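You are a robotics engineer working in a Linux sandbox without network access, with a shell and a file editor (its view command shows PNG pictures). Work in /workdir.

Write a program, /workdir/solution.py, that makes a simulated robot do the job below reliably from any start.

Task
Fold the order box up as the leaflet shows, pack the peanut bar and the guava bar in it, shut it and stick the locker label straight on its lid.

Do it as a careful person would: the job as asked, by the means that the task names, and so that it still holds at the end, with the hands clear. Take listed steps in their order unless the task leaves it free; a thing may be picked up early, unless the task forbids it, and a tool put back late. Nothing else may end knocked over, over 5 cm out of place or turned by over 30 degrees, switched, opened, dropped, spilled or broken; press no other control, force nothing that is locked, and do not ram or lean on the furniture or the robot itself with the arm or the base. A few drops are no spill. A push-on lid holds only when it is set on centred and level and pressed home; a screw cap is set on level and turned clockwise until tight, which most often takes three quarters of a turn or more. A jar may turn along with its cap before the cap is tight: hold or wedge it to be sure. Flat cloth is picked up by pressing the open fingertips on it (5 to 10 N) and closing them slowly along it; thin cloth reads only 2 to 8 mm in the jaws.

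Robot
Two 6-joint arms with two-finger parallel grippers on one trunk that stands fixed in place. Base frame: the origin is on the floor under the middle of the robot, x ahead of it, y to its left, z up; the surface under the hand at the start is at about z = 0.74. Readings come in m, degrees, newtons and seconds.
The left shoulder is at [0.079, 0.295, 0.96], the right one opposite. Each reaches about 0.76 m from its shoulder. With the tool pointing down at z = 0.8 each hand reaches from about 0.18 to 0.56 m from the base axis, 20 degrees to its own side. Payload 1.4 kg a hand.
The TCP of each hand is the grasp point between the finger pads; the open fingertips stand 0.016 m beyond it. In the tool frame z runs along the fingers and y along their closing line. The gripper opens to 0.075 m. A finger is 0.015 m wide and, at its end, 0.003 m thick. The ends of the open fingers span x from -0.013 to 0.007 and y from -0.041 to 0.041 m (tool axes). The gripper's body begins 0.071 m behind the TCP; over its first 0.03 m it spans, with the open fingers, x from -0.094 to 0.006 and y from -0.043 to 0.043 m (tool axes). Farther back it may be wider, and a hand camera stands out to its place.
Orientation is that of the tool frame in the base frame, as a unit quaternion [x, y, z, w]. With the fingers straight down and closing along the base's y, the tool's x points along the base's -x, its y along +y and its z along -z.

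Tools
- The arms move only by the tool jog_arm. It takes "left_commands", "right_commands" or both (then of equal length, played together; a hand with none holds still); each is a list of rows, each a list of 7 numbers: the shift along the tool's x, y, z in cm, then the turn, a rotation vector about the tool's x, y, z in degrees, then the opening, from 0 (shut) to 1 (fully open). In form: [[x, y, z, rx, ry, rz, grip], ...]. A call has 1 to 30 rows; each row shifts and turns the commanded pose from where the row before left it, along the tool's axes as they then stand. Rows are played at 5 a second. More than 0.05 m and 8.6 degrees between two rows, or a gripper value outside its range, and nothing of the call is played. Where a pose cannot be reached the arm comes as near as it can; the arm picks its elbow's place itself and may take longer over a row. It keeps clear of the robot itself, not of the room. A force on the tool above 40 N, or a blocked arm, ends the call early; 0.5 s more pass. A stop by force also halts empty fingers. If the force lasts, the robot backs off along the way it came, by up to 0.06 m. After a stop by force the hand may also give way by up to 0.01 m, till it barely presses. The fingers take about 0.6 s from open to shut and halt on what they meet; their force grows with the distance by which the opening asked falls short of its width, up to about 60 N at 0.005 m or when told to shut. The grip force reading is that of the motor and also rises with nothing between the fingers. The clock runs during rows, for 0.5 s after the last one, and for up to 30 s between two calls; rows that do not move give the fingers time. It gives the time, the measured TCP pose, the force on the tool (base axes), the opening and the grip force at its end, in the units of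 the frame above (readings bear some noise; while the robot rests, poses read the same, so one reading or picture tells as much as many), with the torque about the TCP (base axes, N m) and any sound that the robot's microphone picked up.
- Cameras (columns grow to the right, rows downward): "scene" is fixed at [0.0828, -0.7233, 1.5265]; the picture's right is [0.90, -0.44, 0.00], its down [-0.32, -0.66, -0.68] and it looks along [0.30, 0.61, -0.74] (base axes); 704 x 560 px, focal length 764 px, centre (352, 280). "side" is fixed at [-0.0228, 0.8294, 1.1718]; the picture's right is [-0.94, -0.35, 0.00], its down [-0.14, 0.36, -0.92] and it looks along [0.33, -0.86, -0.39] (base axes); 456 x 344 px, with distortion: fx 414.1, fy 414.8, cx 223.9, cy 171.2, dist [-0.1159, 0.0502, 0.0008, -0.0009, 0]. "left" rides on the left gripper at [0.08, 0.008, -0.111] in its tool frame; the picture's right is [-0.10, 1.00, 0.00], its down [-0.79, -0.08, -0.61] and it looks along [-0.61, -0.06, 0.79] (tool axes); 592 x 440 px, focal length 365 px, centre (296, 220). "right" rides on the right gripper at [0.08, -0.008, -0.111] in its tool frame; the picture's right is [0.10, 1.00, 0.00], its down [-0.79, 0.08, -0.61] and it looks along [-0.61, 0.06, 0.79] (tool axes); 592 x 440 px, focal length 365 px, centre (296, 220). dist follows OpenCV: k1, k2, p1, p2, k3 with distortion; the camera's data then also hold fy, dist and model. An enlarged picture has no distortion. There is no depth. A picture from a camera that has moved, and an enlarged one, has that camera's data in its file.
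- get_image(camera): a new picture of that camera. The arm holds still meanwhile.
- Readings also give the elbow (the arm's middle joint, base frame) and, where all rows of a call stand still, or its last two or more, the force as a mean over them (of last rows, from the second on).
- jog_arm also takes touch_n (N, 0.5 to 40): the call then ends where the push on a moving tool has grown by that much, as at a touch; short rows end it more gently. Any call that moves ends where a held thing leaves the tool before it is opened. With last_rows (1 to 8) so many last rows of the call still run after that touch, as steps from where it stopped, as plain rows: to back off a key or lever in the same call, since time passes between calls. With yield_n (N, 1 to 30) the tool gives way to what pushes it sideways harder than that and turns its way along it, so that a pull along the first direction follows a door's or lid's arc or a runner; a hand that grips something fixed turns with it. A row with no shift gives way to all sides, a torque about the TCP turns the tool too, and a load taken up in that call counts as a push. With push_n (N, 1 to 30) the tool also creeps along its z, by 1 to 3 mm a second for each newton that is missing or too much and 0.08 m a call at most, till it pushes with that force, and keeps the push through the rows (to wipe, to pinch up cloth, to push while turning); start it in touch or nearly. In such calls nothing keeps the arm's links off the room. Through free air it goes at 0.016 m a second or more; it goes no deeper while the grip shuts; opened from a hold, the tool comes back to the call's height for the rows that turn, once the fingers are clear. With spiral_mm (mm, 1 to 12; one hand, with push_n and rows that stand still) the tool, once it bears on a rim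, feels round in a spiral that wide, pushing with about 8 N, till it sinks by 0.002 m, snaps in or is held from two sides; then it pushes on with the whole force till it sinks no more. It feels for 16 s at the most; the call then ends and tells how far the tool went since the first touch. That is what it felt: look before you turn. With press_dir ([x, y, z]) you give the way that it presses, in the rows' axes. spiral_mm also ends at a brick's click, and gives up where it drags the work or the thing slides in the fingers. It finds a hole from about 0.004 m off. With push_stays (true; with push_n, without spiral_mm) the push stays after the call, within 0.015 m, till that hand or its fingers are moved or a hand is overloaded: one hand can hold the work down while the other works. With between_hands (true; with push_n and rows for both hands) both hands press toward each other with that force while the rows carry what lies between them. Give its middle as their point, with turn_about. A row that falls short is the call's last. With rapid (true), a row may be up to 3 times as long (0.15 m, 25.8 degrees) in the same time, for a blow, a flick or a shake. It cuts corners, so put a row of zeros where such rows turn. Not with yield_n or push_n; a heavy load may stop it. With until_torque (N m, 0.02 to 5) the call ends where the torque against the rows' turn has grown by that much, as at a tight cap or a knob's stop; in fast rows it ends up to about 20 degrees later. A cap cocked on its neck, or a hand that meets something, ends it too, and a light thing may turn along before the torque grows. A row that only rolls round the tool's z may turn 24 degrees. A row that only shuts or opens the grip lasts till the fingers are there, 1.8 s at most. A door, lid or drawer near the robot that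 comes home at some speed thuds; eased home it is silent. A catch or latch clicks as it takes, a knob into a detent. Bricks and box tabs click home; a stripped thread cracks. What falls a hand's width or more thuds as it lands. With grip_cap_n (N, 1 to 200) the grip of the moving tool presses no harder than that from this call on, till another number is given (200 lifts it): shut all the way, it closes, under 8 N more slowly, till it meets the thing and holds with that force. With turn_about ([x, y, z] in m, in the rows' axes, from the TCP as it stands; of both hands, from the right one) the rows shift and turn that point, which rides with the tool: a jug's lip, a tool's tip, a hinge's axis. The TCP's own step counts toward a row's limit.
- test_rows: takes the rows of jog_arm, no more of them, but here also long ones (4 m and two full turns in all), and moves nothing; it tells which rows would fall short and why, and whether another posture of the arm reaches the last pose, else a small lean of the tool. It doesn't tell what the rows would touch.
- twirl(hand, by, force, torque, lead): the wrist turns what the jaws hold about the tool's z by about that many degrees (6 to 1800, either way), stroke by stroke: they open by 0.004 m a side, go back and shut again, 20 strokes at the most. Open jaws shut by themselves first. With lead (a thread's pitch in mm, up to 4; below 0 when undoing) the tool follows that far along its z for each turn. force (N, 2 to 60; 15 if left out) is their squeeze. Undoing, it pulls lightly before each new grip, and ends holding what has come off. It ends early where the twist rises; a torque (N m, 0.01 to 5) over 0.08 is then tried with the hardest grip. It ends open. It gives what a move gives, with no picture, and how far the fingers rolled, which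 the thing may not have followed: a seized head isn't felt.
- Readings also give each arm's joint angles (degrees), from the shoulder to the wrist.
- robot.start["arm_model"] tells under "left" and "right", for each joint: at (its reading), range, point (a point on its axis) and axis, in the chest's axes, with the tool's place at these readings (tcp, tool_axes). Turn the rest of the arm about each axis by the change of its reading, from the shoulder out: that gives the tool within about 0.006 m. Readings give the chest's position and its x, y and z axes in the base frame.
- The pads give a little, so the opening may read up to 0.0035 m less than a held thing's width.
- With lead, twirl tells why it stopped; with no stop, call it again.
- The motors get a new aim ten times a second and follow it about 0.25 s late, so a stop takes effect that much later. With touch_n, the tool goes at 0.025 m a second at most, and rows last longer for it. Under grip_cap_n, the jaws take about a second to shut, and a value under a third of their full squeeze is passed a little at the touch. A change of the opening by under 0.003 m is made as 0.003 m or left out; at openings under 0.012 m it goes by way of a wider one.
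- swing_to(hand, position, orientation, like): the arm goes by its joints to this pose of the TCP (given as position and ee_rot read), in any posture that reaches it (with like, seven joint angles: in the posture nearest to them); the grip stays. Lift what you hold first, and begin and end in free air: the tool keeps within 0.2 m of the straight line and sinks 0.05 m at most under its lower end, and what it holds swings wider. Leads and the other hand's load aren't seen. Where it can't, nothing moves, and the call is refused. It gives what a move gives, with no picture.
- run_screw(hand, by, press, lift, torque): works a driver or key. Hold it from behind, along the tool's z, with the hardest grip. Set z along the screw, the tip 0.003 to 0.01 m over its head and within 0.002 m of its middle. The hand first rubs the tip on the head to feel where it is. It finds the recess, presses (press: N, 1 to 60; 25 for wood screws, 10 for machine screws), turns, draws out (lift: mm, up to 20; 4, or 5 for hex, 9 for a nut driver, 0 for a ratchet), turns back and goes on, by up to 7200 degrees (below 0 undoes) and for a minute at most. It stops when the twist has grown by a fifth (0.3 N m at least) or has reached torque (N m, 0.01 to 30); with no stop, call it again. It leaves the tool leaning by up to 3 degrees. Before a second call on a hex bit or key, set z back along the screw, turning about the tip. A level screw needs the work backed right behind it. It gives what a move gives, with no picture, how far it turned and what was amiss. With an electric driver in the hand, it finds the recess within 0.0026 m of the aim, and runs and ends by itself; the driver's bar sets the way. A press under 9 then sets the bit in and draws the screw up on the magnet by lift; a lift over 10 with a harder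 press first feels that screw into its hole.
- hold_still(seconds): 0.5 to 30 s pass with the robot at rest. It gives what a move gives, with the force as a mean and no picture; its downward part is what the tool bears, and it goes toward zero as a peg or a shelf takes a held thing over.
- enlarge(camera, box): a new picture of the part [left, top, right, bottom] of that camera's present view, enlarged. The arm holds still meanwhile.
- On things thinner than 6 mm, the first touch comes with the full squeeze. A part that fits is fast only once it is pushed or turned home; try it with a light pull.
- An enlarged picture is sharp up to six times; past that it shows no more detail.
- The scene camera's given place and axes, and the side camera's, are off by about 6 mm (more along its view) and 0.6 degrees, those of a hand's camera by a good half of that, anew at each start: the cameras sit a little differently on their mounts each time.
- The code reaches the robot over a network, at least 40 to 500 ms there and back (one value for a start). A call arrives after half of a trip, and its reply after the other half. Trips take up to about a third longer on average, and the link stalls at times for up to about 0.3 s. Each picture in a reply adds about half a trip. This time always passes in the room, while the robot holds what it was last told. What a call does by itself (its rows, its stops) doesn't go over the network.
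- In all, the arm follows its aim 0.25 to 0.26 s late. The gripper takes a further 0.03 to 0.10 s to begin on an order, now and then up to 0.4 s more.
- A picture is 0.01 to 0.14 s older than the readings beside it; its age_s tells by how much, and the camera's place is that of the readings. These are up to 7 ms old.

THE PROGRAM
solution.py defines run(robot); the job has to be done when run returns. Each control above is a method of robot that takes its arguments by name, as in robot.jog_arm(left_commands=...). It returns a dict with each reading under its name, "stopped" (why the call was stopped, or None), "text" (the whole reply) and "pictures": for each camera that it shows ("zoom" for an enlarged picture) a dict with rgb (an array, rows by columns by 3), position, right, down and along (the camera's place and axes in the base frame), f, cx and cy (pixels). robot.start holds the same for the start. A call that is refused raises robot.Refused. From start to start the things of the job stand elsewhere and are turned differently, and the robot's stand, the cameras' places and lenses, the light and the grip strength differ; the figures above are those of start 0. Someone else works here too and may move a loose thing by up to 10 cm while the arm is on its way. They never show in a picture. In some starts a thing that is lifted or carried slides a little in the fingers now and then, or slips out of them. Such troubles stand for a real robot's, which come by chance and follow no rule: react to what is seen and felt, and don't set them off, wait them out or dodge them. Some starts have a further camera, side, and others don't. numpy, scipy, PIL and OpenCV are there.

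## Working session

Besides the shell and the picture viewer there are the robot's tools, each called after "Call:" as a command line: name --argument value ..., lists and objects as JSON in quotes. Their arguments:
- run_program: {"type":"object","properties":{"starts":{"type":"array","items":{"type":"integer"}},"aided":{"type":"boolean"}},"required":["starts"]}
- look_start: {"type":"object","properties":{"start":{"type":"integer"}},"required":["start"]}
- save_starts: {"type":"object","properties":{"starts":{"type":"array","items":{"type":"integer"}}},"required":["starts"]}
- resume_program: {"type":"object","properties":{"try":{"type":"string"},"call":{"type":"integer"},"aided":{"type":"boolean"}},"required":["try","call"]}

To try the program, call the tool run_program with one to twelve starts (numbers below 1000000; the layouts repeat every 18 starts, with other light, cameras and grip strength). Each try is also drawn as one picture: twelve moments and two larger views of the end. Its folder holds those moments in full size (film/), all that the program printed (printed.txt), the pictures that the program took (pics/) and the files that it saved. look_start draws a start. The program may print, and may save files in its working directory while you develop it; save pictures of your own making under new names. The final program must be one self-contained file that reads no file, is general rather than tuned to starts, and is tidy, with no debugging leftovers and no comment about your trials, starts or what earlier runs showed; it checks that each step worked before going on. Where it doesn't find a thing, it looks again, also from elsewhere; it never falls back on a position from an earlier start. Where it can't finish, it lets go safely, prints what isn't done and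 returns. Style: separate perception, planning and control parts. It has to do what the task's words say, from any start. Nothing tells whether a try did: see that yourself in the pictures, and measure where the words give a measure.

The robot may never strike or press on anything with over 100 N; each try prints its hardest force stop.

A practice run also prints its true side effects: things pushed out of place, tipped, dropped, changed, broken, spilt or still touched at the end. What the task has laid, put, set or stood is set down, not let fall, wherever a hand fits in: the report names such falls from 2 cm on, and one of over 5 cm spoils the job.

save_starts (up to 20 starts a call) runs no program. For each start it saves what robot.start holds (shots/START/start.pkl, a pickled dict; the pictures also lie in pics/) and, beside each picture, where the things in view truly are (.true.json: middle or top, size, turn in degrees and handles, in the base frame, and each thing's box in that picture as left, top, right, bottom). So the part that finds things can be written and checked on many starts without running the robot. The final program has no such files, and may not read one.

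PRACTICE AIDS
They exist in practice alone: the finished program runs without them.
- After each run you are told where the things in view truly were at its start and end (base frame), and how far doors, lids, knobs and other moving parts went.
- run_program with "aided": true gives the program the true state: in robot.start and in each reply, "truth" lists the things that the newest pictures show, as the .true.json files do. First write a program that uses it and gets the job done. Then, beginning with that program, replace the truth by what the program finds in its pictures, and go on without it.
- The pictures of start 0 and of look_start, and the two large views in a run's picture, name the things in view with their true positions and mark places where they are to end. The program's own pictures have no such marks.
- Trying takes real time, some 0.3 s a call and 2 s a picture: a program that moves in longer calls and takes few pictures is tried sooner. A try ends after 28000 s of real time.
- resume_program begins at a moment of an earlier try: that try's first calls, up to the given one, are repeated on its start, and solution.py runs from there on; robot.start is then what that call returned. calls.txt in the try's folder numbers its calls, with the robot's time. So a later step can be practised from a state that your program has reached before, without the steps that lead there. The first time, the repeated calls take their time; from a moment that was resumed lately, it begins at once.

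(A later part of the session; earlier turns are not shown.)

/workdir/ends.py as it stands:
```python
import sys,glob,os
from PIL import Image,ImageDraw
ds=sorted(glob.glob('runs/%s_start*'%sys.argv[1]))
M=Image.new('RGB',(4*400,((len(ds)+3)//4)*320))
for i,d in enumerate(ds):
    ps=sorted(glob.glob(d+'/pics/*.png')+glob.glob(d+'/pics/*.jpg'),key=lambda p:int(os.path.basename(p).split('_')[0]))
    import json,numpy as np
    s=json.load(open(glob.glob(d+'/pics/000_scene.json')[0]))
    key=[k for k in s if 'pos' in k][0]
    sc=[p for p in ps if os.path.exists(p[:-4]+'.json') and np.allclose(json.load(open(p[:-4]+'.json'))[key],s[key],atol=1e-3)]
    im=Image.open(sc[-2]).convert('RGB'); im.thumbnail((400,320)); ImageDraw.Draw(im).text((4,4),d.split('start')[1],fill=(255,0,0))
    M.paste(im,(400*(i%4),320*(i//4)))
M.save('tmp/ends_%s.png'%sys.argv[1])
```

Call:
run_program --starts '[240,241,242,243,244,245,246,247,248,249,250,251]'

```text
start 240: the program ran to its end; ended at 1548 s after 842 calls; force stops 0; side effects: none; picture: runs/144_start240/film.png
truly, at the start (base frame, m): order box middle [0.383, 0.064, 0.741], turned -81.0 degrees; peanut bar middle [0.291, 0.34, 0.748], turned -121.0 degrees; order box inside top [0.386, 0.065, 0.743], turned -81.0 degrees; guava bar middle [0.489, 0.389, 0.748], turned 20.0 degrees; locker label middle [0.399, -0.27, 0.815], turned -128.0 degrees; order box left inner wall middle [0.355, 0.249, 0.741], turned to 0.0 degrees (shut 90.0, open 0.0); order box left wall top middle [0.359, 0.217, 0.741], turned to 0.0 degrees (shut 90.0, open 0.0); label feeder middle [0.446, -0.307, 0.777], turned -128.0 degrees; order box left front ear middle [0.282, 0.165, 0.741], turned to -0.0 degrees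 (shut 90.0, open 0.0); order box left outer wall middle [0.364, 0.185, 0.741], turned to -0.0 degrees (shut 90.0, open 0.0); order box left back ear middle [0.449, 0.19, 0.741], turned to 0.0 degrees (shut 90.0, open 0.0); order box front wall middle [0.298, 0.051, 0.741], turned to 0.0 degrees (shut 90.0, open 0.0); order box left lid wing middle [0.535, 0.192, 0.741], turned to 0.0 degrees (shut 90.0, open 0.0); order box back wall middle [0.467, 0.077, 0.741], turned to -0.0 degrees (shut 90.0, open 0.0); order box lid middle [0.55, 0.089, 0.741], turned to -0.0 degrees (shut 90.0, open 0.0); order box right inner wall middle [0.411, -0.121, 0.741], turned to 0.0 degrees (shut 90.0, open 0.0)
truly, at the end (base frame, m): order box middle [0.397, 0.085, 0.741], turned -90.0 degrees; peanut bar middle [0.401, 0.053, 0.751], turned -90.0 degrees; order box inside top [0.401, 0.085, 0.743], turned -90.0 degrees; guava bar middle [0.396, 0.116, 0.751], turned 90.0 degrees; locker label middle [0.396, 0.088, 0.799], turned -91.0 degrees; order box left wall top middle [0.396, 0.175, 0.8], turned to 89.5 degrees (shut 90.0, open 0.0); order box left front ear middle [0.365, 0.175, 0.769], turned to 89.5 degrees (shut 90.0, open 0.0); order box left outer wall middle [0.396, 0.178, 0.771], turned to 89.5 degrees (shut 90.0, open 0.0); order box left inner wall middle [0.397, 0.171, 0.771], turned to 89.8 degrees (shut 90.0, open 0.0); order box left lid wing middle [0.397, 0.165, 0.776], turned to 95.2 degrees (shut 90.0, open 0.0); order box left back ear middle [0.428, 0.175, 0.769], turned to 89.5 degrees (shut 90.0, open 0.0); label feeder middle [0.446, -0.307, 0.777], turned -128.0 degrees; order box lid middle [0.397, 0.085, 0.797], turned to 91.2 degrees (shut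 90.0, open 0.0); order box front wall middle [0.34, 0.084, 0.77], turned to 89.3 degrees (shut 90.0, open 0.0); order box tuck flap middle [0.343, 0.084, 0.769], turned to 88.3 degrees (shut 90.0, open 0.0); order box back wall middle [0.453, 0.085, 0.771], turned to 91.2 degrees (shut 90.0, open 0.0)
truly, parts that move: order box left inner wall turns from 90 (shut) to 0 (open) degrees: 0 at the start, 0 to 100.1 on the way, 89.8 at the end; order box left wall top turns from 90 (shut) to 0 (open) degrees: 0 at the start, -0.2 to 92.3 on the way, 89.5 at the end; order box left front ear turns from 90 (shut) to 0 (open) degrees: -0 at the start, -27.9 to 156.3 on the way, 89.5 at the end; order box left outer wall turns from 90 (shut) to 0 (open) degrees: -0 at the start, -0.3 to 90.5 on the way, 89.5 at the end; order box left back ear turns from 90 (shut) to 0 (open) degrees: 0 at the start, -37.7 to 150.3 on the way, 89.5 at the end; order box front wall turns from 90 (shut) to 0 (open) degrees: 0 at the start, 0 to 146.8 on the way, 89.3 at the end; order box left lid wing turns from 90 (shut) to 0 (open) degrees: 0 at the start, 0 to 161 on the way, 95.2 at the end; order box back wall turns from 90 (shut) to 0 (open) degrees: -0 at the start, -0 to 150.3 on the way, 91.2 at the end

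start 241: the program ran to its end; ended at 1319 s after 804 calls; force stops 1, the hardest at 44 N; side effects: none; picture: runs/144_start241/film.png
truly, at the start (base frame, m): order box middle [0.375, -0.113, 0.741], turned -105.0 degrees; peanut bar middle [0.368, 0.25, 0.748], turned 167.0 degrees; order box inside top [0.379, -0.114, 0.743], turned -105.0 degrees; guava bar middle [0.535, 0.125, 0.748], turned -66.0 degrees; locker label middle [0.565, -0.361, 0.815], turned -119.0 degrees; order box right outer wall middle [0.344, -0.231, 0.741], turned to -0.0 degrees (shut 90.0, open 0.0); order box right wall top middle [0.335, -0.263, 0.741], turned to 0.0 degrees (shut 90.0, open 0.0); order box right front ear middle [0.264, -0.203, 0.741], turned to -0.0 degrees (shut 90.0, open 0.0); order box right inner wall middle [0.327, -0.294, 0.741], turned to 0.0 degrees (shut 90.0, open 0.0); order box right back ear middle [0.427, -0.246, 0.741], turned to 0.0 degrees (shut 90.0, open 0.0); order box front wall middle [0.292, -0.091, 0.741], turned to 0.0 degrees (shut 90.0, open 0.0); order box back wall middle [0.458, -0.135, 0.741], turned to -0.0 degrees (shut 90.0, open 0.0); order box left front ear middle [0.323, 0.019, 0.741], turned to -0.0 degrees (shut 90.0, open 0.0); order box right lid wing middle [0.513, -0.256, 0.741], turned to 0.0 degrees (shut 90.0, open 0.0); order box left wall top middle [0.414, 0.037, 0.741], turned to 0.0 degrees (shut 90.0, open 0.0); order box left outer wall middle [0.406, 0.005, 0.741], turned to -0.0 degrees (shut 90.0, open 0.0)
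truly, at the end (base frame, m): order box middle [0.393, 0.026, 0.741], turned -89.0 degrees; peanut bar middle [0.394, -0.006, 0.751], turned 90.0 degrees; order box inside top [0.397, 0.026, 0.743], turned -89.0 degrees; guava bar middle [0.395, 0.059, 0.751], turned -89.0 degrees; locker label middle [0.39, 0.03, 0.799], turned -92.0 degrees; order box left wall top middle [0.392, 0.116, 0.8], turned to 90.0 degrees (shut 90.0, open 0.0); order box left front ear middle [0.36, 0.116, 0.769], turned to 89.5 degrees (shut 90.0, open 0.0); order box left outer wall middle [0.392, 0.12, 0.771], turned to 89.5 degrees (shut 90.0, open 0.0); order box left inner wall middle [0.392, 0.113, 0.771], turned to 89.3 degrees (shut 90.0, open 0.0); order box left lid wing middle [0.393, 0.107, 0.776], turned to 94.7 degrees (shut 90.0, open 0.0); order box left back ear middle [0.423, 0.117, 0.769], turned to 89.5 degrees (shut 90.0, open 0.0); order box right wall top middle [0.394, -0.064, 0.799], turned to 90.9 degrees (shut 90.0, open 0.0); order box right outer wall middle [0.394, -0.067, 0.771], turned to 89.5 degrees (shut 90.0, open 0.0); order box right front ear middle [0.362, -0.064, 0.769], turned to 89.5 degrees (shut 90.0, open 0.0); label feeder middle [0.617, -0.389, 0.777], turned -119.0 degrees; order box right inner wall middle [0.394, -0.06, 0.771], turned to 88.4 degrees (shut 90.0, open 0.0)
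truly, parts that move: order box right outer wall turns from 90 (shut) to 0 (open) degrees: -0 at the start, -0 to 90.5 on the way, 89.5 at the end; order box right wall top turns from 90 (shut) to 0 (open) degrees: 0 at the start, -0.3 to 99.4 on the way, 90.9 at the end; order box right front ear turns from 90 (shut) to 0 (open) degrees: -0 at the start, -28.8 to 153.9 on the way, 89.5 at the end; order box right inner wall turns from 90 (shut) to 0 (open) degrees: 0 at the start, 0 to 103.5 on the way, 88.4 at the end; order box right back ear turns from 90 (shut) to 0 (open) degrees: 0 at the start, -26.2 to 153.1 on the way, 89.5 at the end; order box front wall turns from 90 (shut) to 0 (open) degrees: 0 at the start, 0 to 147.2 on the way, 89.3 at the end; order box back wall turns from 90 (shut) to 0 (open) degrees: -0 at the start, -0 to 147 on the way, 91.1 at the end; order box left front ear turns from 90 (shut) to 0 (open) degrees: -0 at the start, -28.8 to 156.5 on the way, 89.5 at the end

start 242: the program ran to its end; ended at 1405 s after 868 calls; force stops 0; side effects: none; picture: runs/144_start242/film.png
truly, at the start (base frame, m): order box middle [0.255, 0.04, 0.741], turned -97.0 degrees; peanut bar middle [0.293, 0.349, 0.748], turned -24.0 degrees; order box inside top [0.259, 0.039, 0.743], turned -97.0 degrees; guava bar middle [0.476, 0.243, 0.748], turned 57.0 degrees; locker label middle [0.448, -0.336, 0.815], turned -70.0 degrees; order box left inner wall middle [0.278, 0.225, 0.741], turned to 0.0 degrees (shut 90.0, open 0.0); order box left wall top middle [0.274, 0.193, 0.741], turned to 0.0 degrees (shut 90.0, open 0.0); order box left outer wall middle [0.27, 0.161, 0.741], turned to -0.0 degrees (shut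 90.0, open 0.0); order box left back ear middle [0.353, 0.143, 0.741], turned to 0.0 degrees (shut 90.0, open 0.0); order box left front ear middle [0.186, 0.164, 0.741], turned to -0.0 degrees (shut 90.0, open 0.0); order box right outer wall middle [0.24, -0.082, 0.741], turned to -0.0 degrees (shut 90.0, open 0.0); order box right back ear middle [0.324, -0.085, 0.741], turned to 0.0 degrees (shut 90.0, open 0.0); order box right wall top middle [0.236, -0.114, 0.741], turned to 0.0 degrees (shut 90.0, open 0.0); order box right inner wall middle [0.232, -0.146, 0.741], turned to 0.0 degrees (shut 90.0, open 0.0); order box left lid wing middle [0.437, 0.121, 0.741], turned to 0.0 degrees (shut 90.0, open 0.0); order box right front ear middle [0.157, -0.064, 0.741], turned to -0.0 degrees (shut 90.0, open 0.0)
truly, at the end (base frame, m): order box middle [0.386, 0.041, 0.741], turned -60.0 degrees; peanut bar middle [0.403, 0.017, 0.751], turned -60.0 degrees; order box inside top [0.39, 0.043, 0.743], turned -60.0 degrees; guava bar middle [0.372, 0.074, 0.751], turned 120.0 degrees; locker label middle [0.39, 0.041, 0.799], turned -61.0 degrees; label feeder middle [0.504, -0.316, 0.777], turned -70.0 degrees; order box left wall top middle [0.341, 0.119, 0.8], turned to 86.9 degrees (shut 90.0, open 0.0); order box left back ear middle [0.368, 0.135, 0.769], turned to 89.5 degrees (shut 90.0, open 0.0); order box left outer wall middle [0.339, 0.122, 0.771], turned to 89.5 degrees (shut 90.0, open 0.0); order box right wall top middle [0.431, -0.037, 0.8], turned to 90.4 degrees (shut 90.0, open 0.0); order box left inner wall middle [0.343, 0.116, 0.771], turned to 92.3 degrees (shut 90.0, open 0.0); order box left lid wing middle [0.346, 0.111, 0.776], turned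 to 93.9 degrees (shut 90.0, open 0.0); order box left front ear middle [0.313, 0.103, 0.769], turned to 89.5 degrees (shut 90.0, open 0.0); order box right outer wall middle [0.433, -0.04, 0.771], turned to 89.5 degrees (shut 90.0, open 0.0); order box right inner wall middle [0.429, -0.034, 0.771], turned to 88.9 degrees (shut 90.0, open 0.0); order box right lid wing middle [0.426, -0.028, 0.776], turned to 94.7 degrees (shut 90.0, open 0.0)
truly, parts that move: order box left inner wall turns from 90 (shut) to 0 (open) degrees: 0 at the start, 0 to 110 on the way, 92.3 at the end; order box left wall top turns from 90 (shut) to 0 (open) degrees: 0 at the start, -0.2 to 95.7 on the way, 86.9 at the end; order box left outer wall turns from 90 (shut) to 0 (open) degrees: -0 at the start, -0 to 90.4 on the way, 89.5 at the end; order box left back ear turns from 90 (shut) to 0 (open) degrees: 0 at the start, -31.4 to 152.2 on the way, 89.5 at the end; order box left front ear turns from 90 (shut) to 0 (open) degrees: -0 at the start, -36.4 to 151.6 on the way, 89.5 at the end; order box right outer wall turns from 90 (shut) to 0 (open) degrees: -0 at the start, -0 to 90.5 on the way, 89.5 at the end; order box right back ear turns from 90 (shut) to 0 (open) degrees: 0 at the start, -31.4 to 157.4 on the way, 89.5 at the end; order box right wall top turns from 90 (shut) to 0 (open) degrees: 0 at the start, -0.1 to 97.9 on the way, 90.4 at the end

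start 243: the program ran to its end; ended at 1354 s after 775 calls; force stops 0; side effects: none; picture: runs/144_start243/film.png
truly, at the start (base frame, m): order box middle [0.279, 0.074, 0.741], turned -80.0 degrees; peanut bar middle [0.357, 0.291, 0.748], turned 128.0 degrees; order box inside top [0.283, 0.074, 0.743], turned -80.0 degrees; guava bar middle [0.491, 0.35, 0.748], turned -134.0 degrees; locker label middle [0.355, -0.359, 0.815], turned -107.0 degrees; order box right outer wall middle [0.302, -0.047, 0.741], turned to -0.0 degrees (shut 90.0, open 0.0); order box right front ear middle [0.218, -0.054, 0.741], turned to -0.0 degrees (shut 90.0, open 0.0); order box right wall top middle [0.308, -0.079, 0.741], turned to 0.0 degrees (shut 90.0, open 0.0); order box right inner wall middle [0.313, -0.11, 0.741], turned to 0.0 degrees (shut 90.0, open 0.0); order box left back ear middle [0.341, 0.202, 0.741], turned to 0.0 degrees (shut 90.0, open 0.0); order box left inner wall middle [0.246, 0.257, 0.741], turned to 0.0 degrees (shut 90.0, open 0.0); order box right back ear middle [0.383, -0.024, 0.741], turned to 0.0 degrees (shut 90.0, open 0.0); order box front wall middle [0.196, 0.058, 0.741], turned to 0.0 degrees (shut 90.0, open 0.0); order box left lid wing middle [0.428, 0.206, 0.741], turned to 0.0 degrees (shut 90.0, open 0.0); order box left wall top middle [0.251, 0.226, 0.741], turned to 0.0 degrees (shut 90.0, open 0.0); order box left outer wall middle [0.257, 0.194, 0.741], turned to -0.0 degrees (shut 90.0, open 0.0)
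truly, at the end (base frame, m): order box middle [0.374, 0.033, 0.741], turned -89.0 degrees; peanut bar middle [0.375, 0.001, 0.751], turned 90.0 degrees; order box inside top [0.378, 0.033, 0.743], turned -89.0 degrees; guava bar middle [0.373, 0.066, 0.751], turned -90.0 degrees; locker label middle [0.374, 0.035, 0.799], turned -88.0 degrees; label feeder middle [0.412, -0.376, 0.777], turned -107.0 degrees; order box right wall top middle [0.375, -0.057, 0.8], turned to 88.9 degrees (shut 90.0, open 0.0); order box right outer wall middle [0.375, -0.06, 0.771], turned to 89.5 degrees (shut 90.0, open 0.0); order box right inner wall middle [0.375, -0.053, 0.771], turned to 90.4 degrees (shut 90.0, open 0.0); order box right front ear middle [0.343, -0.057, 0.77], turned to 89.5 degrees (shut 90.0, open 0.0); order box right back ear middle [0.406, -0.057, 0.769], turned to 89.5 degrees (shut 90.0, open 0.0); order box right lid wing middle [0.375, -0.046, 0.776], turned to 96.8 degrees (shut 90.0, open 0.0); order box left wall top middle [0.374, 0.123, 0.8], turned to 89.5 degrees (shut 90.0, open 0.0); order box left front ear middle [0.342, 0.123, 0.77], turned to 89.5 degrees (shut 90.0, open 0.0); order box left outer wall middle [0.373, 0.127, 0.771], turned to 89.5 degrees (shut 90.0, open 0.0); order box left inner wall middle [0.374, 0.119, 0.771], turned to 89.8 degrees (shut 90.0, open 0.0)
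truly, parts that move: order box right outer wall turns from 90 (shut) to 0 (open) degrees: -0 at the start, -0.1 to 90.4 on the way, 89.5 at the end; order box right front ear turns from 90 (shut) to 0 (open) degrees: -0 at the start, -28.3 to 151.8 on the way, 89.5 at the end; order box right wall top turns from 90 (shut) to 0 (open) degrees: 0 at the start, -0.2 to 93.7 on the way, 88.9 at the end; order box right inner wall turns from 90 (shut) to 0 (open) degrees: 0 at the start, 0 to 109.9 on the way, 90.4 at the end; order box left back ear turns from 90 (shut) to 0 (open) degrees: 0 at the start, -27.8 to 151 on the way, 89.5 at the end; order box left inner wall turns from 90 (shut) to 0 (open) degrees: 0 at the start, 0 to 104.9 on the way, 89.8 at the end; order box right back ear turns from 90 (shut) to 0 (open) degrees: 0 at the start, -27.8 to 155.8 on the way, 89.5 at the end; order box front wall turns from 90 (shut) to 0 (open) degrees: 0 at the start, 0 to 147.2 on the way, 89.2 at the end

start 244: the program ran to its end; ended at 1799 s after 855 calls; force stops 1, the hardest at 40 N; side effects: none; picture: runs/144_start244/film.png
truly, at the start (base frame, m): order box middle [0.33, 0.119, 0.741], turned -85.0 degrees; peanut bar middle [0.372, 0.364, 0.748], turned -136.0 degrees; order box inside top [0.334, 0.12, 0.743], turned -85.0 degrees; guava bar middle [0.349, 0.477, 0.748], turned -62.0 degrees; locker label middle [0.383, -0.28, 0.815], turned -60.0 degrees; order box right front ear middle [0.255, -0.002, 0.742], turned to 0.0 degrees (shut 90.0, open 0.0); order box right outer wall middle [0.34, -0.003, 0.742], turned to 0.0 degrees (shut 90.0, open 0.0); order box front wall middle [0.245, 0.112, 0.742], turned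 to 0.0 degrees (shut 90.0, open 0.0); order box right wall top middle [0.343, -0.035, 0.742], turned to 0.0 degrees (shut 90.0, open 0.0); order box left inner wall middle [0.314, 0.305, 0.742], turned to 0.0 degrees (shut 90.0, open 0.0); order box left wall top middle [0.316, 0.274, 0.742], turned to 0.0 degrees (shut 90.0, open 0.0); order box right inner wall middle [0.345, -0.067, 0.742], turned to 0.0 degrees (shut 90.0, open 0.0); order box left outer wall middle [0.319, 0.241, 0.742], turned to -0.0 degrees (shut 90.0, open 0.0); order box left front ear middle [0.236, 0.227, 0.742], turned to -0.0 degrees (shut 90.0, open 0.0); order box right back ear middle [0.423, 0.012, 0.741], turned to 0.0 degrees (shut 90.0, open 0.0); order box back wall middle [0.415, 0.127, 0.741], turned to 0.0 degrees (shut 90.0, open 0.0)
truly, at the end (base frame, m): order box middle [0.391, 0.098, 0.741], turned -61.0 degrees; peanut bar middle [0.404, 0.07, 0.751], turned -60.0 degrees; order box inside top [0.394, 0.1, 0.743], turned -61.0 degrees; guava bar middle [0.377, 0.127, 0.751], turned -61.0 degrees; locker label middle [0.392, 0.1, 0.799], turned -61.0 degrees; label feeder middle [0.435, -0.249, 0.777], turned -60.0 degrees; order box left wall top middle [0.346, 0.177, 0.8], turned to 90.3 degrees (shut 90.0, open 0.0); order box left back ear middle [0.373, 0.192, 0.769], turned to 89.5 degrees (shut 90.0, open 0.0); order box left outer wall middle [0.345, 0.18, 0.771], turned to 89.5 degrees (shut 90.0, open 0.0); order box left lid wing middle [0.352, 0.168, 0.776], turned to 95.4 degrees (shut 90.0, open 0.0); order box left inner wall middle [0.348, 0.174, 0.771], turned to 89.0 degrees (shut 90.0, open 0.0); order box left front ear middle [0.319, 0.161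, 0.769], turned to 89.5 degrees (shut 90.0, open 0.0); order box lid middle [0.391, 0.099, 0.797], turned to 91.3 degrees (shut 90.0, open 0.0); order box back wall middle [0.439, 0.126, 0.771], turned to 91.1 degrees (shut 90.0, open 0.0); order box right front ear middle [0.407, 0.004, 0.769], turned to 89.5 degrees (shut 90.0, open 0.0); order box right wall top middle [0.435, 0.02, 0.8], turned to 89.7 degrees (shut 90.0, open 0.0)
truly, parts that move: order box right front ear turns from 90 (shut) to 0 (open) degrees: 0 at the start, -37.3 to 153.3 on the way, 89.5 at the end; order box right outer wall turns from 90 (shut) to 0 (open) degrees: 0 at the start, 0 to 90.5 on the way, 89.5 at the end; order box front wall turns from 90 (shut) to 0 (open) degrees: 0 at the start, 0 to 149 on the way, 89.4 at the end; order box right wall top turns from 90 (shut) to 0 (open) degrees: 0 at the start, 0 to 99.2 on the way, 89.7 at the end; order box left inner wall turns from 90 (shut) to 0 (open) degrees: 0 at the start, -0.1 to 106.5 on the way, 89 at the end; order box left wall top turns from 90 (shut) to 0 (open) degrees: 0 at the start, -0.3 to 98.8 on the way, 90.3 at the end; order box right inner wall turns from 90 (shut) to 0 (open) degrees: 0 at the start, 0 to 110.7 on the way, 89.6 at the end; order box left outer wall turns from 90 (shut) to 0 (open) degrees: -0 at the start, -0 to 90.4 on the way, 89.5 at the end

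start 245: the program ran to its end; ended at 1460 s after 798 calls; force stops 0; side effects: none; picture: runs/144_start245/film.png
truly, at the start (base frame, m): order box middle [0.448, 0.087, 0.741], turned -124.0 degrees; peanut bar middle [0.548, 0.399, 0.748], turned 54.0 degrees; order box inside top [0.452, 0.085, 0.743], turned -124.0 degrees; guava bar middle [0.569, 0.546, 0.748], turned -37.0 degrees; locker label middle [0.376, -0.263, 0.815], turned -78.0 degrees; order box right inner wall middle [0.344, -0.068, 0.741], turned to 0.0 degrees (shut 90.0, open 0.0); order box right front ear middle [0.314, 0.039, 0.741], turned to -0.0 degrees (shut 90.0, open 0.0); order box right wall top middle [0.362, -0.041, 0.741], turned to 0.0 degrees (shut 90.0, open 0.0); order box left front ear middle [0.442, 0.23, 0.741], turned to -0.0 degrees (shut 90.0, open 0.0); order box right outer wall middle [0.38, -0.014, 0.741], turned to -0.0 degrees (shut 90.0, open 0.0); order box front wall middle [0.377, 0.135, 0.741], turned to 0.0 degrees (shut 90.0, open 0.0); order box right back ear middle [0.454, -0.055, 0.741], turned to 0.0 degrees (shut 90.0, open 0.0); order box left outer wall middle [0.516, 0.189, 0.741], turned to -0.0 degrees (shut 90.0, open 0.0); order box left wall top middle [0.534, 0.216, 0.741], turned to 0.0 degrees (shut 90.0, open 0.0); order box left inner wall middle [0.552, 0.243, 0.741], turned to 0.0 degrees (shut 90.0, open 0.0); label feeder middle [0.435, -0.251, 0.777], turned -78.0 degrees
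truly, at the end (base frame, m): order box middle [0.405, 0.104, 0.741], turned -61.0 degrees; peanut bar middle [0.419, 0.076, 0.751], turned 119.0 degrees; order box inside top [0.408, 0.106, 0.743], turned -61.0 degrees; guava bar middle [0.386, 0.131, 0.751], turned -62.0 degrees; locker label middle [0.408, 0.105, 0.799], turned -62.0 degrees; label feeder middle [0.435, -0.251, 0.777], turned -78.0 degrees; order box left wall top middle [0.361, 0.184, 0.8], turned to 89.8 degrees (shut 90.0, open 0.0); order box left back ear middle [0.389, 0.198, 0.769], turned to 89.5 degrees (shut 90.0, open 0.0); order box left outer wall middle [0.36, 0.186, 0.771], turned to 89.5 degrees (shut 90.0, open 0.0); order box left inner wall middle [0.363, 0.18, 0.771], turned to 89.4 degrees (shut 90.0, open 0.0); order box left lid wing middle [0.367, 0.175, 0.776], turned to 95.4 degrees (shut 90.0, open 0.0); order box left front ear middle [0.333, 0.168, 0.769], turned to 89.5 degrees (shut 90.0, open 0.0); order box lid middle [0.405, 0.105, 0.797], turned to 91.3 degrees (shut 90.0, open 0.0); order box back wall middle [0.454, 0.131, 0.771], turned to 91.1 degrees (shut 90.0, open 0.0); order box tuck flap middle [0.357, 0.079, 0.769], turned to 88.3 degrees (shut 90.0, open 0.0); order box front wall middle [0.355, 0.077, 0.77], turned to 89.3 degrees (shut 90.0, open 0.0)
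truly, parts that move: order box right inner wall turns from 90 (shut) to 0 (open) degrees: 0 at the start, 0 to 109.5 on the way, 88.8 at the end; order box right front ear turns from 90 (shut) to 0 (open) degrees: -0 at the start, -37.3 to 151.5 on the way, 89.5 at the end; order box right wall top turns from 90 (shut) to 0 (open) degrees: 0 at the start, 0 to 98.9 on the way, 90.5 at the end; order box left front ear turns from 90 (shut) to 0 (open) degrees: -0 at the start, -36.6 to 154.1 on the way, 89.5 at the end; order box right outer wall turns from 90 (shut) to 0 (open) degrees: -0 at the start, -0 to 90.4 on the way, 89.5 at the end; order box front wall turns from 90 (shut) to 0 (open) degrees: 0 at the start, 0 to 149 on the way, 89.3 at the end; order box right back ear turns from 90 (shut) to 0 (open) degrees: 0 at the start, -31.6 to 150.6 on the way, 89.5 at the end; order box left outer wall turns from 90 (shut) to 0 (open) degrees: -0 at the start, -0 to 90.4 on the way, 89.5 at the end

start 246: the program ran to its end; ended at 1557 s after 800 calls; force stops 0; side effects: none; picture: runs/144_start246/film.png
truly, at the start (base frame, m): order box middle [0.401, 0.138, 0.741], turned -79.0 degrees; peanut bar middle [0.453, 0.428, 0.748], turned 72.0 degrees; order box inside top [0.405, 0.139, 0.743], turned -79.0 degrees; guava bar middle [0.572, 0.396, 0.748], turned 25.0 degrees; locker label middle [0.559, -0.233, 0.815], turned -71.0 degrees; order box left wall top middle [0.371, 0.29, 0.741], turned to 0.0 degrees (shut 90.0, open 0.0); order box left inner wall middle [0.364, 0.321, 0.741], turned to 0.0 degrees (shut 90.0, open 0.0); order box left outer wall middle [0.377, 0.258, 0.741], turned to -0.0 degrees (shut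 90.0, open 0.0); order box left front ear middle [0.296, 0.234, 0.741], turned to -0.0 degrees (shut 90.0, open 0.0); order box right front ear middle [0.341, 0.009, 0.741], turned to -0.0 degrees (shut 90.0, open 0.0); order box left back ear middle [0.461, 0.267, 0.741], turned to 0.0 degrees (shut 90.0, open 0.0); order box front wall middle [0.318, 0.121, 0.741], turned to 0.0 degrees (shut 90.0, open 0.0); order box right outer wall middle [0.425, 0.018, 0.741], turned to -0.0 degrees (shut 90.0, open 0.0); order box right wall top middle [0.432, -0.014, 0.741], turned to 0.0 degrees (shut 90.0, open 0.0); order box right inner wall middle [0.438, -0.045, 0.741], turned to 0.0 degrees (shut 90.0, open 0.0); order box back wall middle [0.485, 0.155, 0.741], turned to -0.0 degrees (shut 90.0, open 0.0)
truly, at the end (base frame, m): order box middle [0.366, 0.039, 0.741], turned -92.0 degrees; peanut bar middle [0.364, 0.009, 0.751], turned 89.0 degrees; order box inside top [0.37, 0.039, 0.743], turned -92.0 degrees; guava bar middle [0.364, 0.074, 0.751], turned 89.0 degrees; locker label middle [0.365, 0.04, 0.799], turned -93.0 degrees; order box right wall top middle [0.363, -0.051, 0.8], turned to 90.3 degrees (shut 90.0, open 0.0); order box left wall top middle [0.369, 0.13, 0.8], turned to 87.1 degrees (shut 90.0, open 0.0); order box right outer wall middle [0.363, -0.054, 0.771], turned to 89.5 degrees (shut 90.0, open 0.0); order box left front ear middle [0.337, 0.131, 0.769], turned to 89.5 degrees (shut 90.0, open 0.0); order box right back ear middle [0.394, -0.052, 0.769], turned to 89.5 degrees (shut 90.0, open 0.0); order box right inner wall middle [0.363, -0.047, 0.771], turned to 89.0 degrees (shut 90.0, open 0.0); order box left outer wall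 middle [0.369, 0.133, 0.771], turned to 89.5 degrees (shut 90.0, open 0.0); order box right front ear middle [0.331, -0.05, 0.769], turned to 89.5 degrees (shut 90.0, open 0.0); order box right lid wing middle [0.364, -0.041, 0.776], turned to 94.9 degrees (shut 90.0, open 0.0); order box left inner wall middle [0.368, 0.126, 0.771], turned to 92.2 degrees (shut 90.0, open 0.0); order box left lid wing middle [0.369, 0.12, 0.776], turned to 94.1 degrees (shut 90.0, open 0.0)
truly, parts that move: order box left wall top turns from 90 (shut) to 0 (open) degrees: 0 at the start, -0.2 to 91.6 on the way, 87.1 at the end; order box left inner wall turns from 90 (shut) to 0 (open) degrees: 0 at the start, 0 to 111.2 on the way, 92.2 at the end; order box left outer wall turns from 90 (shut) to 0 (open) degrees: -0 at the start, -0 to 90.4 on the way, 89.5 at the end; order box left front ear turns from 90 (shut) to 0 (open) degrees: -0 at the start, -34.2 to 158.6 on the way, 89.5 at the end; order box right front ear turns from 90 (shut) to 0 (open) degrees: -0 at the start, -34.2 to 152.1 on the way, 89.5 at the end; order box left back ear turns from 90 (shut) to 0 (open) degrees: 0 at the start, -31.4 to 151.8 on the way, 89.5 at the end; order box front wall turns from 90 (shut) to 0 (open) degrees: 0 at the start, 0 to 148.3 on the way, 89.3 at the end; order box right outer wall turns from 90 (shut) to 0 (open) degrees: -0 at the start, -0 to 90.4 on the way, 89.5 at the end

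start 247: the program ran to its end; ended at 1380 s after 853 calls; force stops 0; side effects: none; picture: runs/144_start247/film.png
truly, at the start (base frame, m): order box middle [0.394, -0.121, 0.741], turned -113.0 degrees; peanut bar middle [0.315, 0.206, 0.748], turned -56.0 degrees; order box inside top [0.398, -0.123, 0.743], turned -113.0 degrees; guava bar middle [0.545, 0.093, 0.748], turned -110.0 degrees; locker label middle [0.522, -0.417, 0.815], turned -103.0 degrees; order box right wall top middle [0.334, -0.264, 0.741], turned to 0.0 degrees (shut 90.0, open 0.0); order box right outer wall middle [0.346, -0.234, 0.741], turned to -0.0 degrees (shut 90.0, open 0.0); order box right inner wall middle [0.321, -0.293, 0.741], turned to 0.0 degrees (shut 90.0, open 0.0); order box right front ear middle [0.272, -0.194, 0.741], turned to -0.0 degrees (shut 90.0, open 0.0); order box right back ear middle [0.427, -0.26, 0.741], turned to 0.0 degrees (shut 90.0, open 0.0); order box left front ear middle [0.361, 0.017, 0.741], turned to -0.0 degrees (shut 90.0, open 0.0); order box front wall middle [0.316, -0.088, 0.741], turned to 0.0 degrees (shut 90.0, open 0.0); order box back wall middle [0.473, -0.155, 0.741], turned to -0.0 degrees (shut 90.0, open 0.0); order box right lid wing middle [0.511, -0.283, 0.741], turned to 0.0 degrees (shut 90.0, open 0.0); order box left outer wall middle [0.442, -0.008, 0.741], turned to -0.0 degrees (shut 90.0, open 0.0); order box left wall top middle [0.454, 0.021, 0.741], turned to 0.0 degrees (shut 90.0, open 0.0)
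truly, at the end (base frame, m): order box middle [0.389, 0.032, 0.741], turned -90.0 degrees; peanut bar middle [0.386, 0.003, 0.751], turned -91.0 degrees; order box inside top [0.393, 0.032, 0.743], turned -90.0 degrees; guava bar middle [0.388, 0.067, 0.751], turned -91.0 degrees; locker label middle [0.388, 0.034, 0.799], turned -90.0 degrees; order box right wall top middle [0.388, -0.058, 0.8], turned to 89.8 degrees (shut 90.0, open 0.0); order box right outer wall middle [0.388, -0.061, 0.771], turned to 89.5 degrees (shut 90.0, open 0.0); order box right front ear middle [0.356, -0.058, 0.769], turned to 89.5 degrees (shut 90.0, open 0.0); order box left wall top middle [0.389, 0.123, 0.799], turned to 90.5 degrees (shut 90.0, open 0.0); order box right inner wall middle [0.388, -0.054, 0.771], turned to 89.5 degrees (shut 90.0, open 0.0); order box right lid wing middle [0.389, -0.048, 0.776], turned to 95.1 degrees (shut 90.0, open 0.0); order box right back ear middle [0.419, -0.058, 0.769], turned to 89.5 degrees (shut 90.0, open 0.0); order box left front ear middle [0.357, 0.123, 0.769], turned to 89.5 degrees (shut 90.0, open 0.0); order box left outer wall middle [0.389, 0.126, 0.771], turned to 89.5 degrees (shut 90.0, open 0.0); order box left inner wall middle [0.389, 0.119, 0.771], turned to 88.8 degrees (shut 90.0, open 0.0); order box left lid wing middle [0.39, 0.113, 0.776], turned to 94.0 degrees (shut 90.0, open 0.0)
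truly, parts that move: order box right wall top turns from 90 (shut) to 0 (open) degrees: 0 at the start, -0.2 to 98.6 on the way, 89.8 at the end; order box right outer wall turns from 90 (shut) to 0 (open) degrees: -0 at the start, -0 to 90.5 on the way, 89.5 at the end; order box right inner wall turns from 90 (shut) to 0 (open) degrees: 0 at the start, -0.1 to 108 on the way, 89.5 at the end; order box right front ear turns from 90 (shut) to 0 (open) degrees: -0 at the start, -36.3 to 155.2 on the way, 89.5 at the end; order box right back ear turns from 90 (shut) to 0 (open) degrees: 0 at the start, -30.4 to 153.6 on the way, 89.5 at the end; order box left front ear turns from 90 (shut) to 0 (open) degrees: -0 at the start, -36.3 to 157.6 on the way, 89.5 at the end; order box front wall turns from 90 (shut) to 0 (open) degrees: 0 at the start, 0 to 148.8 on the way, 89.3 at the end; order box back wall turns from 90 (shut) to 0 (open) degrees: -0 at the start, -0 to 148.7 on the way, 91.2 at the end

start 248: the program ran to its end; ended at 1278 s after 762 calls; force stops 1, the hardest at 40 N; side effects: none; picture: runs/144_start248/film.png
truly, at the start (base frame, m): order box middle [0.407, 0.168, 0.741], turned -121.0 degrees; peanut bar middle [0.453, 0.457, 0.748], turned 148.0 degrees; order box inside top [0.41, 0.166, 0.743], turned -121.0 degrees; guava bar middle [0.662, 0.25, 0.748], turned 71.0 degrees; locker label middle [0.542, -0.297, 0.815], turned -110.0 degrees; order box front wall middle [0.334, 0.212, 0.741], turned to 0.0 degrees (shut 90.0, open 0.0); order box left front ear middle [0.394, 0.31, 0.741], turned to -0.0 degrees (shut 90.0, open 0.0); order box right front ear middle [0.276, 0.113, 0.741], turned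 to -0.0 degrees (shut 90.0, open 0.0); order box right inner wall middle [0.311, 0.008, 0.741], turned to 0.0 degrees (shut 90.0, open 0.0); order box left outer wall middle [0.47, 0.273, 0.741], turned to -0.0 degrees (shut 90.0, open 0.0); order box right wall top middle [0.327, 0.036, 0.741], turned to 0.0 degrees (shut 90.0, open 0.0); order box right outer wall middle [0.344, 0.063, 0.741], turned to -0.0 degrees (shut 90.0, open 0.0); order box left wall top middle [0.487, 0.301, 0.741], turned to 0.0 degrees (shut 90.0, open 0.0); order box back wall middle [0.48, 0.124, 0.741], turned to -0.0 degrees (shut 90.0, open 0.0); order box left inner wall middle [0.503, 0.328, 0.741], turned to 0.0 degrees (shut 90.0, open 0.0); order box right back ear middle [0.42, 0.027, 0.741], turned to 0.0 degrees (shut 90.0, open 0.0)
truly, at the end (base frame, m): order box middle [0.398, 0.03, 0.741], turned -89.0 degrees; peanut bar middle [0.4, 0.0, 0.751], turned 91.0 degrees; order box inside top [0.402, 0.03, 0.743], turned -89.0 degrees; guava bar middle [0.399, 0.064, 0.751], turned 90.0 degrees; locker label middle [0.397, 0.032, 0.799], turned -92.0 degrees; order box left wall top middle [0.397, 0.12, 0.8], turned to 88.6 degrees (shut 90.0, open 0.0); order box right wall top middle [0.399, -0.06, 0.8], turned to 89.3 degrees (shut 90.0, open 0.0); order box right front ear middle [0.367, -0.06, 0.77], turned to 89.5 degrees (shut 90.0, open 0.0); order box left front ear middle [0.365, 0.12, 0.77], turned to 89.5 degrees (shut 90.0, open 0.0); order box left outer wall middle [0.397, 0.124, 0.771], turned to 89.5 degrees (shut 90.0, open 0.0); order box right outer wall middle [0.399, -0.063, 0.771], turned to 89.5 degrees (shut 90.0, open 0.0); order box left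 inner wall middle [0.397, 0.117, 0.771], turned to 90.7 degrees (shut 90.0, open 0.0); order box left lid wing middle [0.398, 0.11, 0.776], turned to 96.0 degrees (shut 90.0, open 0.0); order box right inner wall middle [0.399, -0.056, 0.771], turned to 90.0 degrees (shut 90.0, open 0.0); order box right lid wing middle [0.399, -0.05, 0.776], turned to 95.6 degrees (shut 90.0, open 0.0); order box left back ear middle [0.428, 0.121, 0.769], turned to 89.5 degrees (shut 90.0, open 0.0)
truly, parts that move: order box front wall turns from 90 (shut) to 0 (open) degrees: 0 at the start, 0 to 147.4 on the way, 89.2 at the end; order box left front ear turns from 90 (shut) to 0 (open) degrees: -0 at the start, -29.8 to 156.1 on the way, 89.5 at the end; order box right front ear turns from 90 (shut) to 0 (open) degrees: -0 at the start, -29.8 to 151.1 on the way, 89.5 at the end; order box right inner wall turns from 90 (shut) to 0 (open) degrees: 0 at the start, 0 to 109.2 on the way, 90 at the end; order box left outer wall turns from 90 (shut) to 0 (open) degrees: -0 at the start, -0 to 90.5 on the way, 89.5 at the end; order box right wall top turns from 90 (shut) to 0 (open) degrees: 0 at the start, -0.3 to 98.8 on the way, 89.3 at the end; order box right outer wall turns from 90 (shut) to 0 (open) degrees: -0 at the start, -0 to 90.4 on the way, 89.5 at the end; order box left wall top turns from 90 (shut) to 0 (open) degrees: 0 at the start, -0.2 to 96 on the way, 88.6 at the end

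start 249: the program ran to its end; ended at 1735 s after 799 calls; force stops 0; side effects: none; picture: runs/144_start249/film.png
truly, at the start (base frame, m): order box middle [0.449, 0.084, 0.741], turned -97.0 degrees; peanut bar middle [0.443, 0.366, 0.748], turned -177.0 degrees; order box inside top [0.453, 0.084, 0.743], turned -97.0 degrees; guava bar middle [0.641, 0.304, 0.748], turned 1.0 degrees; locker label middle [0.603, -0.264, 0.815], turned -92.0 degrees; order box left front ear middle [0.38, 0.209, 0.741], turned to -0.0 degrees (shut 90.0, open 0.0); order box left wall top middle [0.469, 0.238, 0.741], turned to 0.0 degrees (shut 90.0, open 0.0); order box left inner wall middle [0.473, 0.269, 0.741], turned to 0.0 degrees (shut 90.0, open 0.0); order box left outer wall middle [0.465, 0.206, 0.741], turned to -0.0 degrees (shut 90.0, open 0.0); order box front wall middle [0.365, 0.095, 0.741], turned to 0.0 degrees (shut 90.0, open 0.0); order box right front ear middle [0.351, -0.019, 0.741], turned to -0.0 degrees (shut 90.0, open 0.0); order box right inner wall middle [0.426, -0.101, 0.741], turned to 0.0 degrees (shut 90.0, open 0.0); order box right wall top middle [0.43, -0.069, 0.741], turned to 0.0 degrees (shut 90.0, open 0.0); order box right outer wall middle [0.434, -0.037, 0.741], turned to -0.0 degrees (shut 90.0, open 0.0); order box left back ear middle [0.547, 0.188, 0.741], turned to 0.0 degrees (shut 90.0, open 0.0); order box right back ear middle [0.518, -0.04, 0.741], turned to 0.0 degrees (shut 90.0, open 0.0)
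truly, at the end (base frame, m): order box middle [0.389, 0.031, 0.741], turned -82.0 degrees; peanut bar middle [0.394, 0.001, 0.751], turned -82.0 degrees; order box inside top [0.393, 0.032, 0.743], turned -82.0 degrees; guava bar middle [0.387, 0.063, 0.751], turned 98.0 degrees; locker label middle [0.388, 0.032, 0.799], turned -84.0 degrees; order box right wall top middle [0.401, -0.058, 0.799], turned to 91.3 degrees (shut 90.0, open 0.0); order box right outer wall middle [0.402, -0.062, 0.771], turned to 89.5 degrees (shut 90.0, open 0.0); order box right front ear middle [0.37, -0.063, 0.769], turned to 89.5 degrees (shut 90.0, open 0.0); order box right inner wall middle [0.401, -0.055, 0.771], turned to 88.0 degrees (shut 90.0, open 0.0); order box left wall top middle [0.377, 0.12, 0.8], turned to 87.3 degrees (shut 90.0, open 0.0); order box right lid wing middle [0.4, -0.048, 0.776], turned to 96.8 degrees (shut 90.0, open 0.0); order box right back ear middle [0.432, -0.054, 0.769], turned to 89.5 degrees (shut 90.0, open 0.0); order box left front ear middle [0.346, 0.116, 0.769], turned to 89.5 degrees (shut 90.0, open 0.0); order box left outer wall middle [0.377, 0.124, 0.771], turned to 89.5 degrees (shut 90.0, open 0.0); order box left inner wall middle [0.378, 0.117, 0.771], turned to 92.0 degrees (shut 90.0, open 0.0); order box left lid wing middle [0.379, 0.11, 0.776], turned to 95.6 degrees (shut 90.0, open 0.0)
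truly, parts that move: order box left front ear turns from 90 (shut) to 0 (open) degrees: -0 at the start, -27.9 to 156.7 on the way, 89.5 at the end; order box left wall top turns from 90 (shut) to 0 (open) degrees: 0 at the start, -0.2 to 94.9 on the way, 87.3 at the end; order box left inner wall turns from 90 (shut) to 0 (open) degrees: 0 at the start, 0 to 109.2 on the way, 92 at the end; order box left outer wall turns from 90 (shut) to 0 (open) degrees: -0 at the start, -0 to 90.5 on the way, 89.5 at the end; order box front wall turns from 90 (shut) to 0 (open) degrees: 0 at the start, 0 to 146.9 on the way, 89.4 at the end; order box right front ear turns from 90 (shut) to 0 (open) degrees: -0 at the start, -27.9 to 152 on the way, 89.5 at the end; order box right inner wall turns from 90 (shut) to 0 (open) degrees: 0 at the start, 0 to 105.1 on the way, 88 at the end; order box right wall top turns from 90 (shut) to 0 (open) degrees: 0 at the start, -0.3 to 95.2 on the way, 91.3 at the end

start 250: the program ran to its end; ended at 1513 s after 904 calls; force stops 0; side effects: none; picture: runs/144_start250/film.png
truly, at the start (base frame, m): order box middle [0.251, 0.02, 0.741], turned -64.0 degrees; peanut bar middle [0.29, 0.287, 0.748], turned -146.0 degrees; order box inside top [0.254, 0.021, 0.743], turned -64.0 degrees; guava bar middle [0.431, 0.332, 0.748], turned -130.0 degrees; locker label middle [0.474, -0.346, 0.815], turned -51.0 degrees; order box right outer wall middle [0.305, -0.09, 0.741], turned to -0.0 degrees (shut 90.0, open 0.0); order box right wall top middle [0.319, -0.119, 0.741], turned to 0.0 degrees (shut 90.0, open 0.0); order box right back ear middle [0.377, -0.046, 0.741], turned to 0.0 degrees (shut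 90.0, open 0.0); order box right inner wall middle [0.333, -0.148, 0.741], turned to 0.0 degrees (shut 90.0, open 0.0); order box left lid wing middle [0.357, 0.188, 0.741], turned to 0.0 degrees (shut 90.0, open 0.0); order box right front ear middle [0.226, -0.121, 0.741], turned to -0.0 degrees (shut 90.0, open 0.0); order box left back ear middle [0.275, 0.16, 0.741], turned to 0.0 degrees (shut 90.0, open 0.0); order box back wall middle [0.327, 0.058, 0.741], turned to -0.0 degrees (shut 90.0, open 0.0); order box right lid wing middle [0.449, 0.003, 0.741], turned to 0.0 degrees (shut 90.0, open 0.0); order box front wall middle [0.174, -0.018, 0.741], turned to 0.0 degrees (shut 90.0, open 0.0); order box lid middle [0.402, 0.095, 0.741], turned to -0.0 degrees (shut 90.0, open 0.0)
truly, at the end (base frame, m): order box middle [0.407, 0.041, 0.741], turned -62.0 degrees; peanut bar middle [0.422, 0.014, 0.751], turned -62.0 degrees; order box inside top [0.41, 0.043, 0.743], turned -62.0 degrees; guava bar middle [0.392, 0.072, 0.751], turned -62.0 degrees; locker label middle [0.408, 0.043, 0.799], turned -62.0 degrees; label feeder middle [0.521, -0.308, 0.777], turned -51.0 degrees; order box right wall top middle [0.448, -0.039, 0.8], turned to 89.6 degrees (shut 90.0, open 0.0); order box right front ear middle [0.42, -0.054, 0.769], turned to 89.5 degrees (shut 90.0, open 0.0); order box right outer wall middle [0.45, -0.042, 0.771], turned to 89.5 degrees (shut 90.0, open 0.0); order box right inner wall middle [0.447, -0.035, 0.771], turned to 89.7 degrees (shut 90.0, open 0.0); order box right lid wing middle [0.444, -0.03, 0.776], turned to 95.1 degrees (shut 90.0, open 0.0); order box left wall top middle [0.365, 0.121, 0.8], turned to 87.0 degrees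 (shut 90.0, open 0.0); order box right back ear middle [0.476, -0.024, 0.769], turned to 89.5 degrees (shut 90.0, open 0.0); order box left outer wall middle [0.363, 0.124, 0.771], turned to 89.5 degrees (shut 90.0, open 0.0); order box left back ear middle [0.392, 0.135, 0.769], turned to 89.5 degrees (shut 90.0, open 0.0); order box left inner wall middle [0.366, 0.118, 0.771], turned to 92.3 degrees (shut 90.0, open 0.0)
truly, parts that move: order box right outer wall turns from 90 (shut) to 0 (open) degrees: -0 at the start, -0 to 90.4 on the way, 89.5 at the end; order box right wall top turns from 90 (shut) to 0 (open) degrees: 0 at the start, -0.1 to 93.5 on the way, 89.6 at the end; order box right back ear turns from 90 (shut) to 0 (open) degrees: 0 at the start, -45.2 to 151.1 on the way, 89.5 at the end; order box right inner wall turns from 90 (shut) to 0 (open) degrees: 0 at the start, 0 to 110.2 on the way, 89.7 at the end; order box left lid wing turns from 90 (shut) to 0 (open) degrees: 0 at the start, 0 to 165.1 on the way, 98.6 at the end; order box right front ear turns from 90 (shut) to 0 (open) degrees: -0 at the start, -28.1 to 154.9 on the way, 89.5 at the end; order box left back ear turns from 90 (shut) to 0 (open) degrees: 0 at the start, -45.2 to 155.1 on the way, 89.5 at the end; order box back wall turns from 90 (shut) to 0 (open) degrees: -0 at the start, -0 to 152.3 on the way, 91.1 at the end

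start 251: the program ran to its end; ended at 1644 s after 872 calls; force stops 0; side effects: none; picture: runs/144_start251/film.png
truly, at the start (base frame, m): order box middle [0.329, 0.022, 0.741], turned -93.0 degrees; peanut bar middle [0.217, 0.393, 0.748], turned 100.0 degrees; order box inside top [0.333, 0.022, 0.743], turned -93.0 degrees; guava bar middle [0.435, 0.34, 0.748], turned 19.0 degrees; locker label middle [0.405, -0.236, 0.815], turned -94.0 degrees; order box left inner wall middle [0.341, 0.208, 0.741], turned to 0.0 degrees (shut 90.0, open 0.0); order box right front ear middle [0.238, -0.088, 0.741], turned to -0.0 degrees (shut 90.0, open 0.0); order box left wall top middle [0.339, 0.177, 0.741], turned to 0.0 degrees (shut 90.0, open 0.0); order box front wall middle [0.244, 0.027, 0.741], turned to 0.0 degrees (shut 90.0, open 0.0); order box right outer wall middle [0.322, -0.1, 0.741], turned to -0.0 degrees (shut 90.0, open 0.0); order box left outer wall middle [0.337, 0.144, 0.741], turned to -0.0 degrees (shut 90.0, open 0.0); order box right wall top middle [0.32, -0.133, 0.741], turned to 0.0 degrees (shut 90.0, open 0.0); order box left front ear middle [0.252, 0.142, 0.741], turned to -0.0 degrees (shut 90.0, open 0.0); order box right inner wall middle [0.318, -0.164, 0.741], turned to 0.0 degrees (shut 90.0, open 0.0); order box left back ear middle [0.42, 0.131, 0.741], turned to 0.0 degrees (shut 90.0, open 0.0); order box right back ear middle [0.406, -0.098, 0.741], turned to 0.0 degrees (shut 90.0, open 0.0)
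truly, at the end (base frame, m): order box middle [0.398, 0.104, 0.741], turned -90.0 degrees; peanut bar middle [0.399, 0.074, 0.751], turned 90.0 degrees; order box inside top [0.402, 0.104, 0.743], turned -90.0 degrees; guava bar middle [0.399, 0.138, 0.751], turned 91.0 degrees; locker label middle [0.399, 0.103, 0.799], turned -91.0 degrees; order box left wall top middle [0.398, 0.194, 0.8], turned to 89.9 degrees (shut 90.0, open 0.0); order box left front ear middle [0.366, 0.194, 0.77], turned to 89.5 degrees (shut 90.0, open 0.0); order box left outer wall middle [0.398, 0.198, 0.771], turned to 89.5 degrees (shut 90.0, open 0.0); order box left lid wing middle [0.398, 0.185, 0.776], turned to 92.8 degrees (shut 90.0, open 0.0); order box left inner wall middle [0.398, 0.19, 0.771], turned to 89.4 degrees (shut 90.0, open 0.0); label feeder middle [0.465, -0.24, 0.777], turned -94.0 degrees; order box left back ear middle [0.429, 0.194, 0.769], turned to 89.5 degrees (shut 90.0, open 0.0); order box lid middle [0.398, 0.104, 0.797], turned to 91.2 degrees (shut 90.0, open 0.0); order box front wall middle [0.341, 0.104, 0.77], turned to 89.2 degrees (shut 90.0, open 0.0); order box tuck flap middle [0.344, 0.104, 0.769], turned to 88.4 degrees (shut 90.0, open 0.0); order box back wall middle [0.454, 0.104, 0.771], turned to 91.2 degrees (shut 90.0, open 0.0)
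truly, parts that move: order box left inner wall turns from 90 (shut) to 0 (open) degrees: 0 at the start, 0 to 100 on the way, 89.4 at the end; order box right front ear turns from 90 (shut) to 0 (open) degrees: -0 at the start, -28.1 to 151.6 on the way, 89.5 at the end; order box left wall top turns from 90 (shut) to 0 (open) degrees: 0 at the start, -0.3 to 96.6 on the way, 89.9 at the end; order box front wall turns from 90 (shut) to 0 (open) degrees: 0 at the start, 0 to 146.9 on the way, 89.2 at the end; order box right outer wall turns from 90 (shut) to 0 (open) degrees: -0 at the start, -0 to 90.4 on the way, 89.5 at the end; order box left outer wall turns from 90 (shut) to 0 (open) degrees: -0 at the start, -0 to 90.4 on the way, 89.5 at the end; order box right wall top turns from 90 (shut) to 0 (open) degrees: 0 at the start, -0.1 to 96.3 on the way, 90.4 at the end; order box left front ear turns from 90 (shut) to 0 (open) degrees: -0 at the start, -28.1 to 155.4 on the way, 89.5 at the end
```

```bash
cd /workdir; wc -c runs/144_*/printed.txt | tail -13; python3 ends.py 144; md5sum solution.py solution_good6.py runs/144_start240/solution.py; grep -nE "open\(|pickle|truth|print\(|import " solution.py; grep -niE "#.*\b(start [0-9]|run [0-9]|trial|earlier|debug|todo)\b" solution.py; wc -l solution.py
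```

```text
0 runs/144_start240/printed.txt
0 runs/144_start241/printed.txt
0 runs/144_start242/printed.txt
0 runs/144_start243/printed.txt
0 runs/144_start244/printed.txt
0 runs/144_start245/printed.txt
0 runs/144_start246/printed.txt
0 runs/144_start247/printed.txt
0 runs/144_start248/printed.txt
0 runs/144_start249/printed.txt
0 runs/144_start250/printed.txt
0 runs/144_start251/printed.txt
0 total
b982b697cc5ea9d5ac77da4d3bf25dcb  solution.py
b982b697cc5ea9d5ac77da4d3bf25dcb  solution_good6.py
b982b697cc5ea9d5ac77da4d3bf25dcb  runs/144_start240/solution.py
8:import re
9:from contextlib import suppress
10:from copy import copy
11:from dataclasses import dataclass, field, replace
12:from functools import partial
13:from itertools import chain as in_turn, islice, product
15:import cv2
16:import numpy as np
17:from scipy.ndimage import map_coordinates
18:from scipy.optimize import least_squares
19:from scipy.spatial.transform import Rotation
3001:        print("Stopped at '%s': %s. Not done: %s." % (stages[0][0], failure, ", ".join(stage[0] for stage in stages)))
3005:            print("The hands aren't clear: %s." % failure)
3007 solution.py
```

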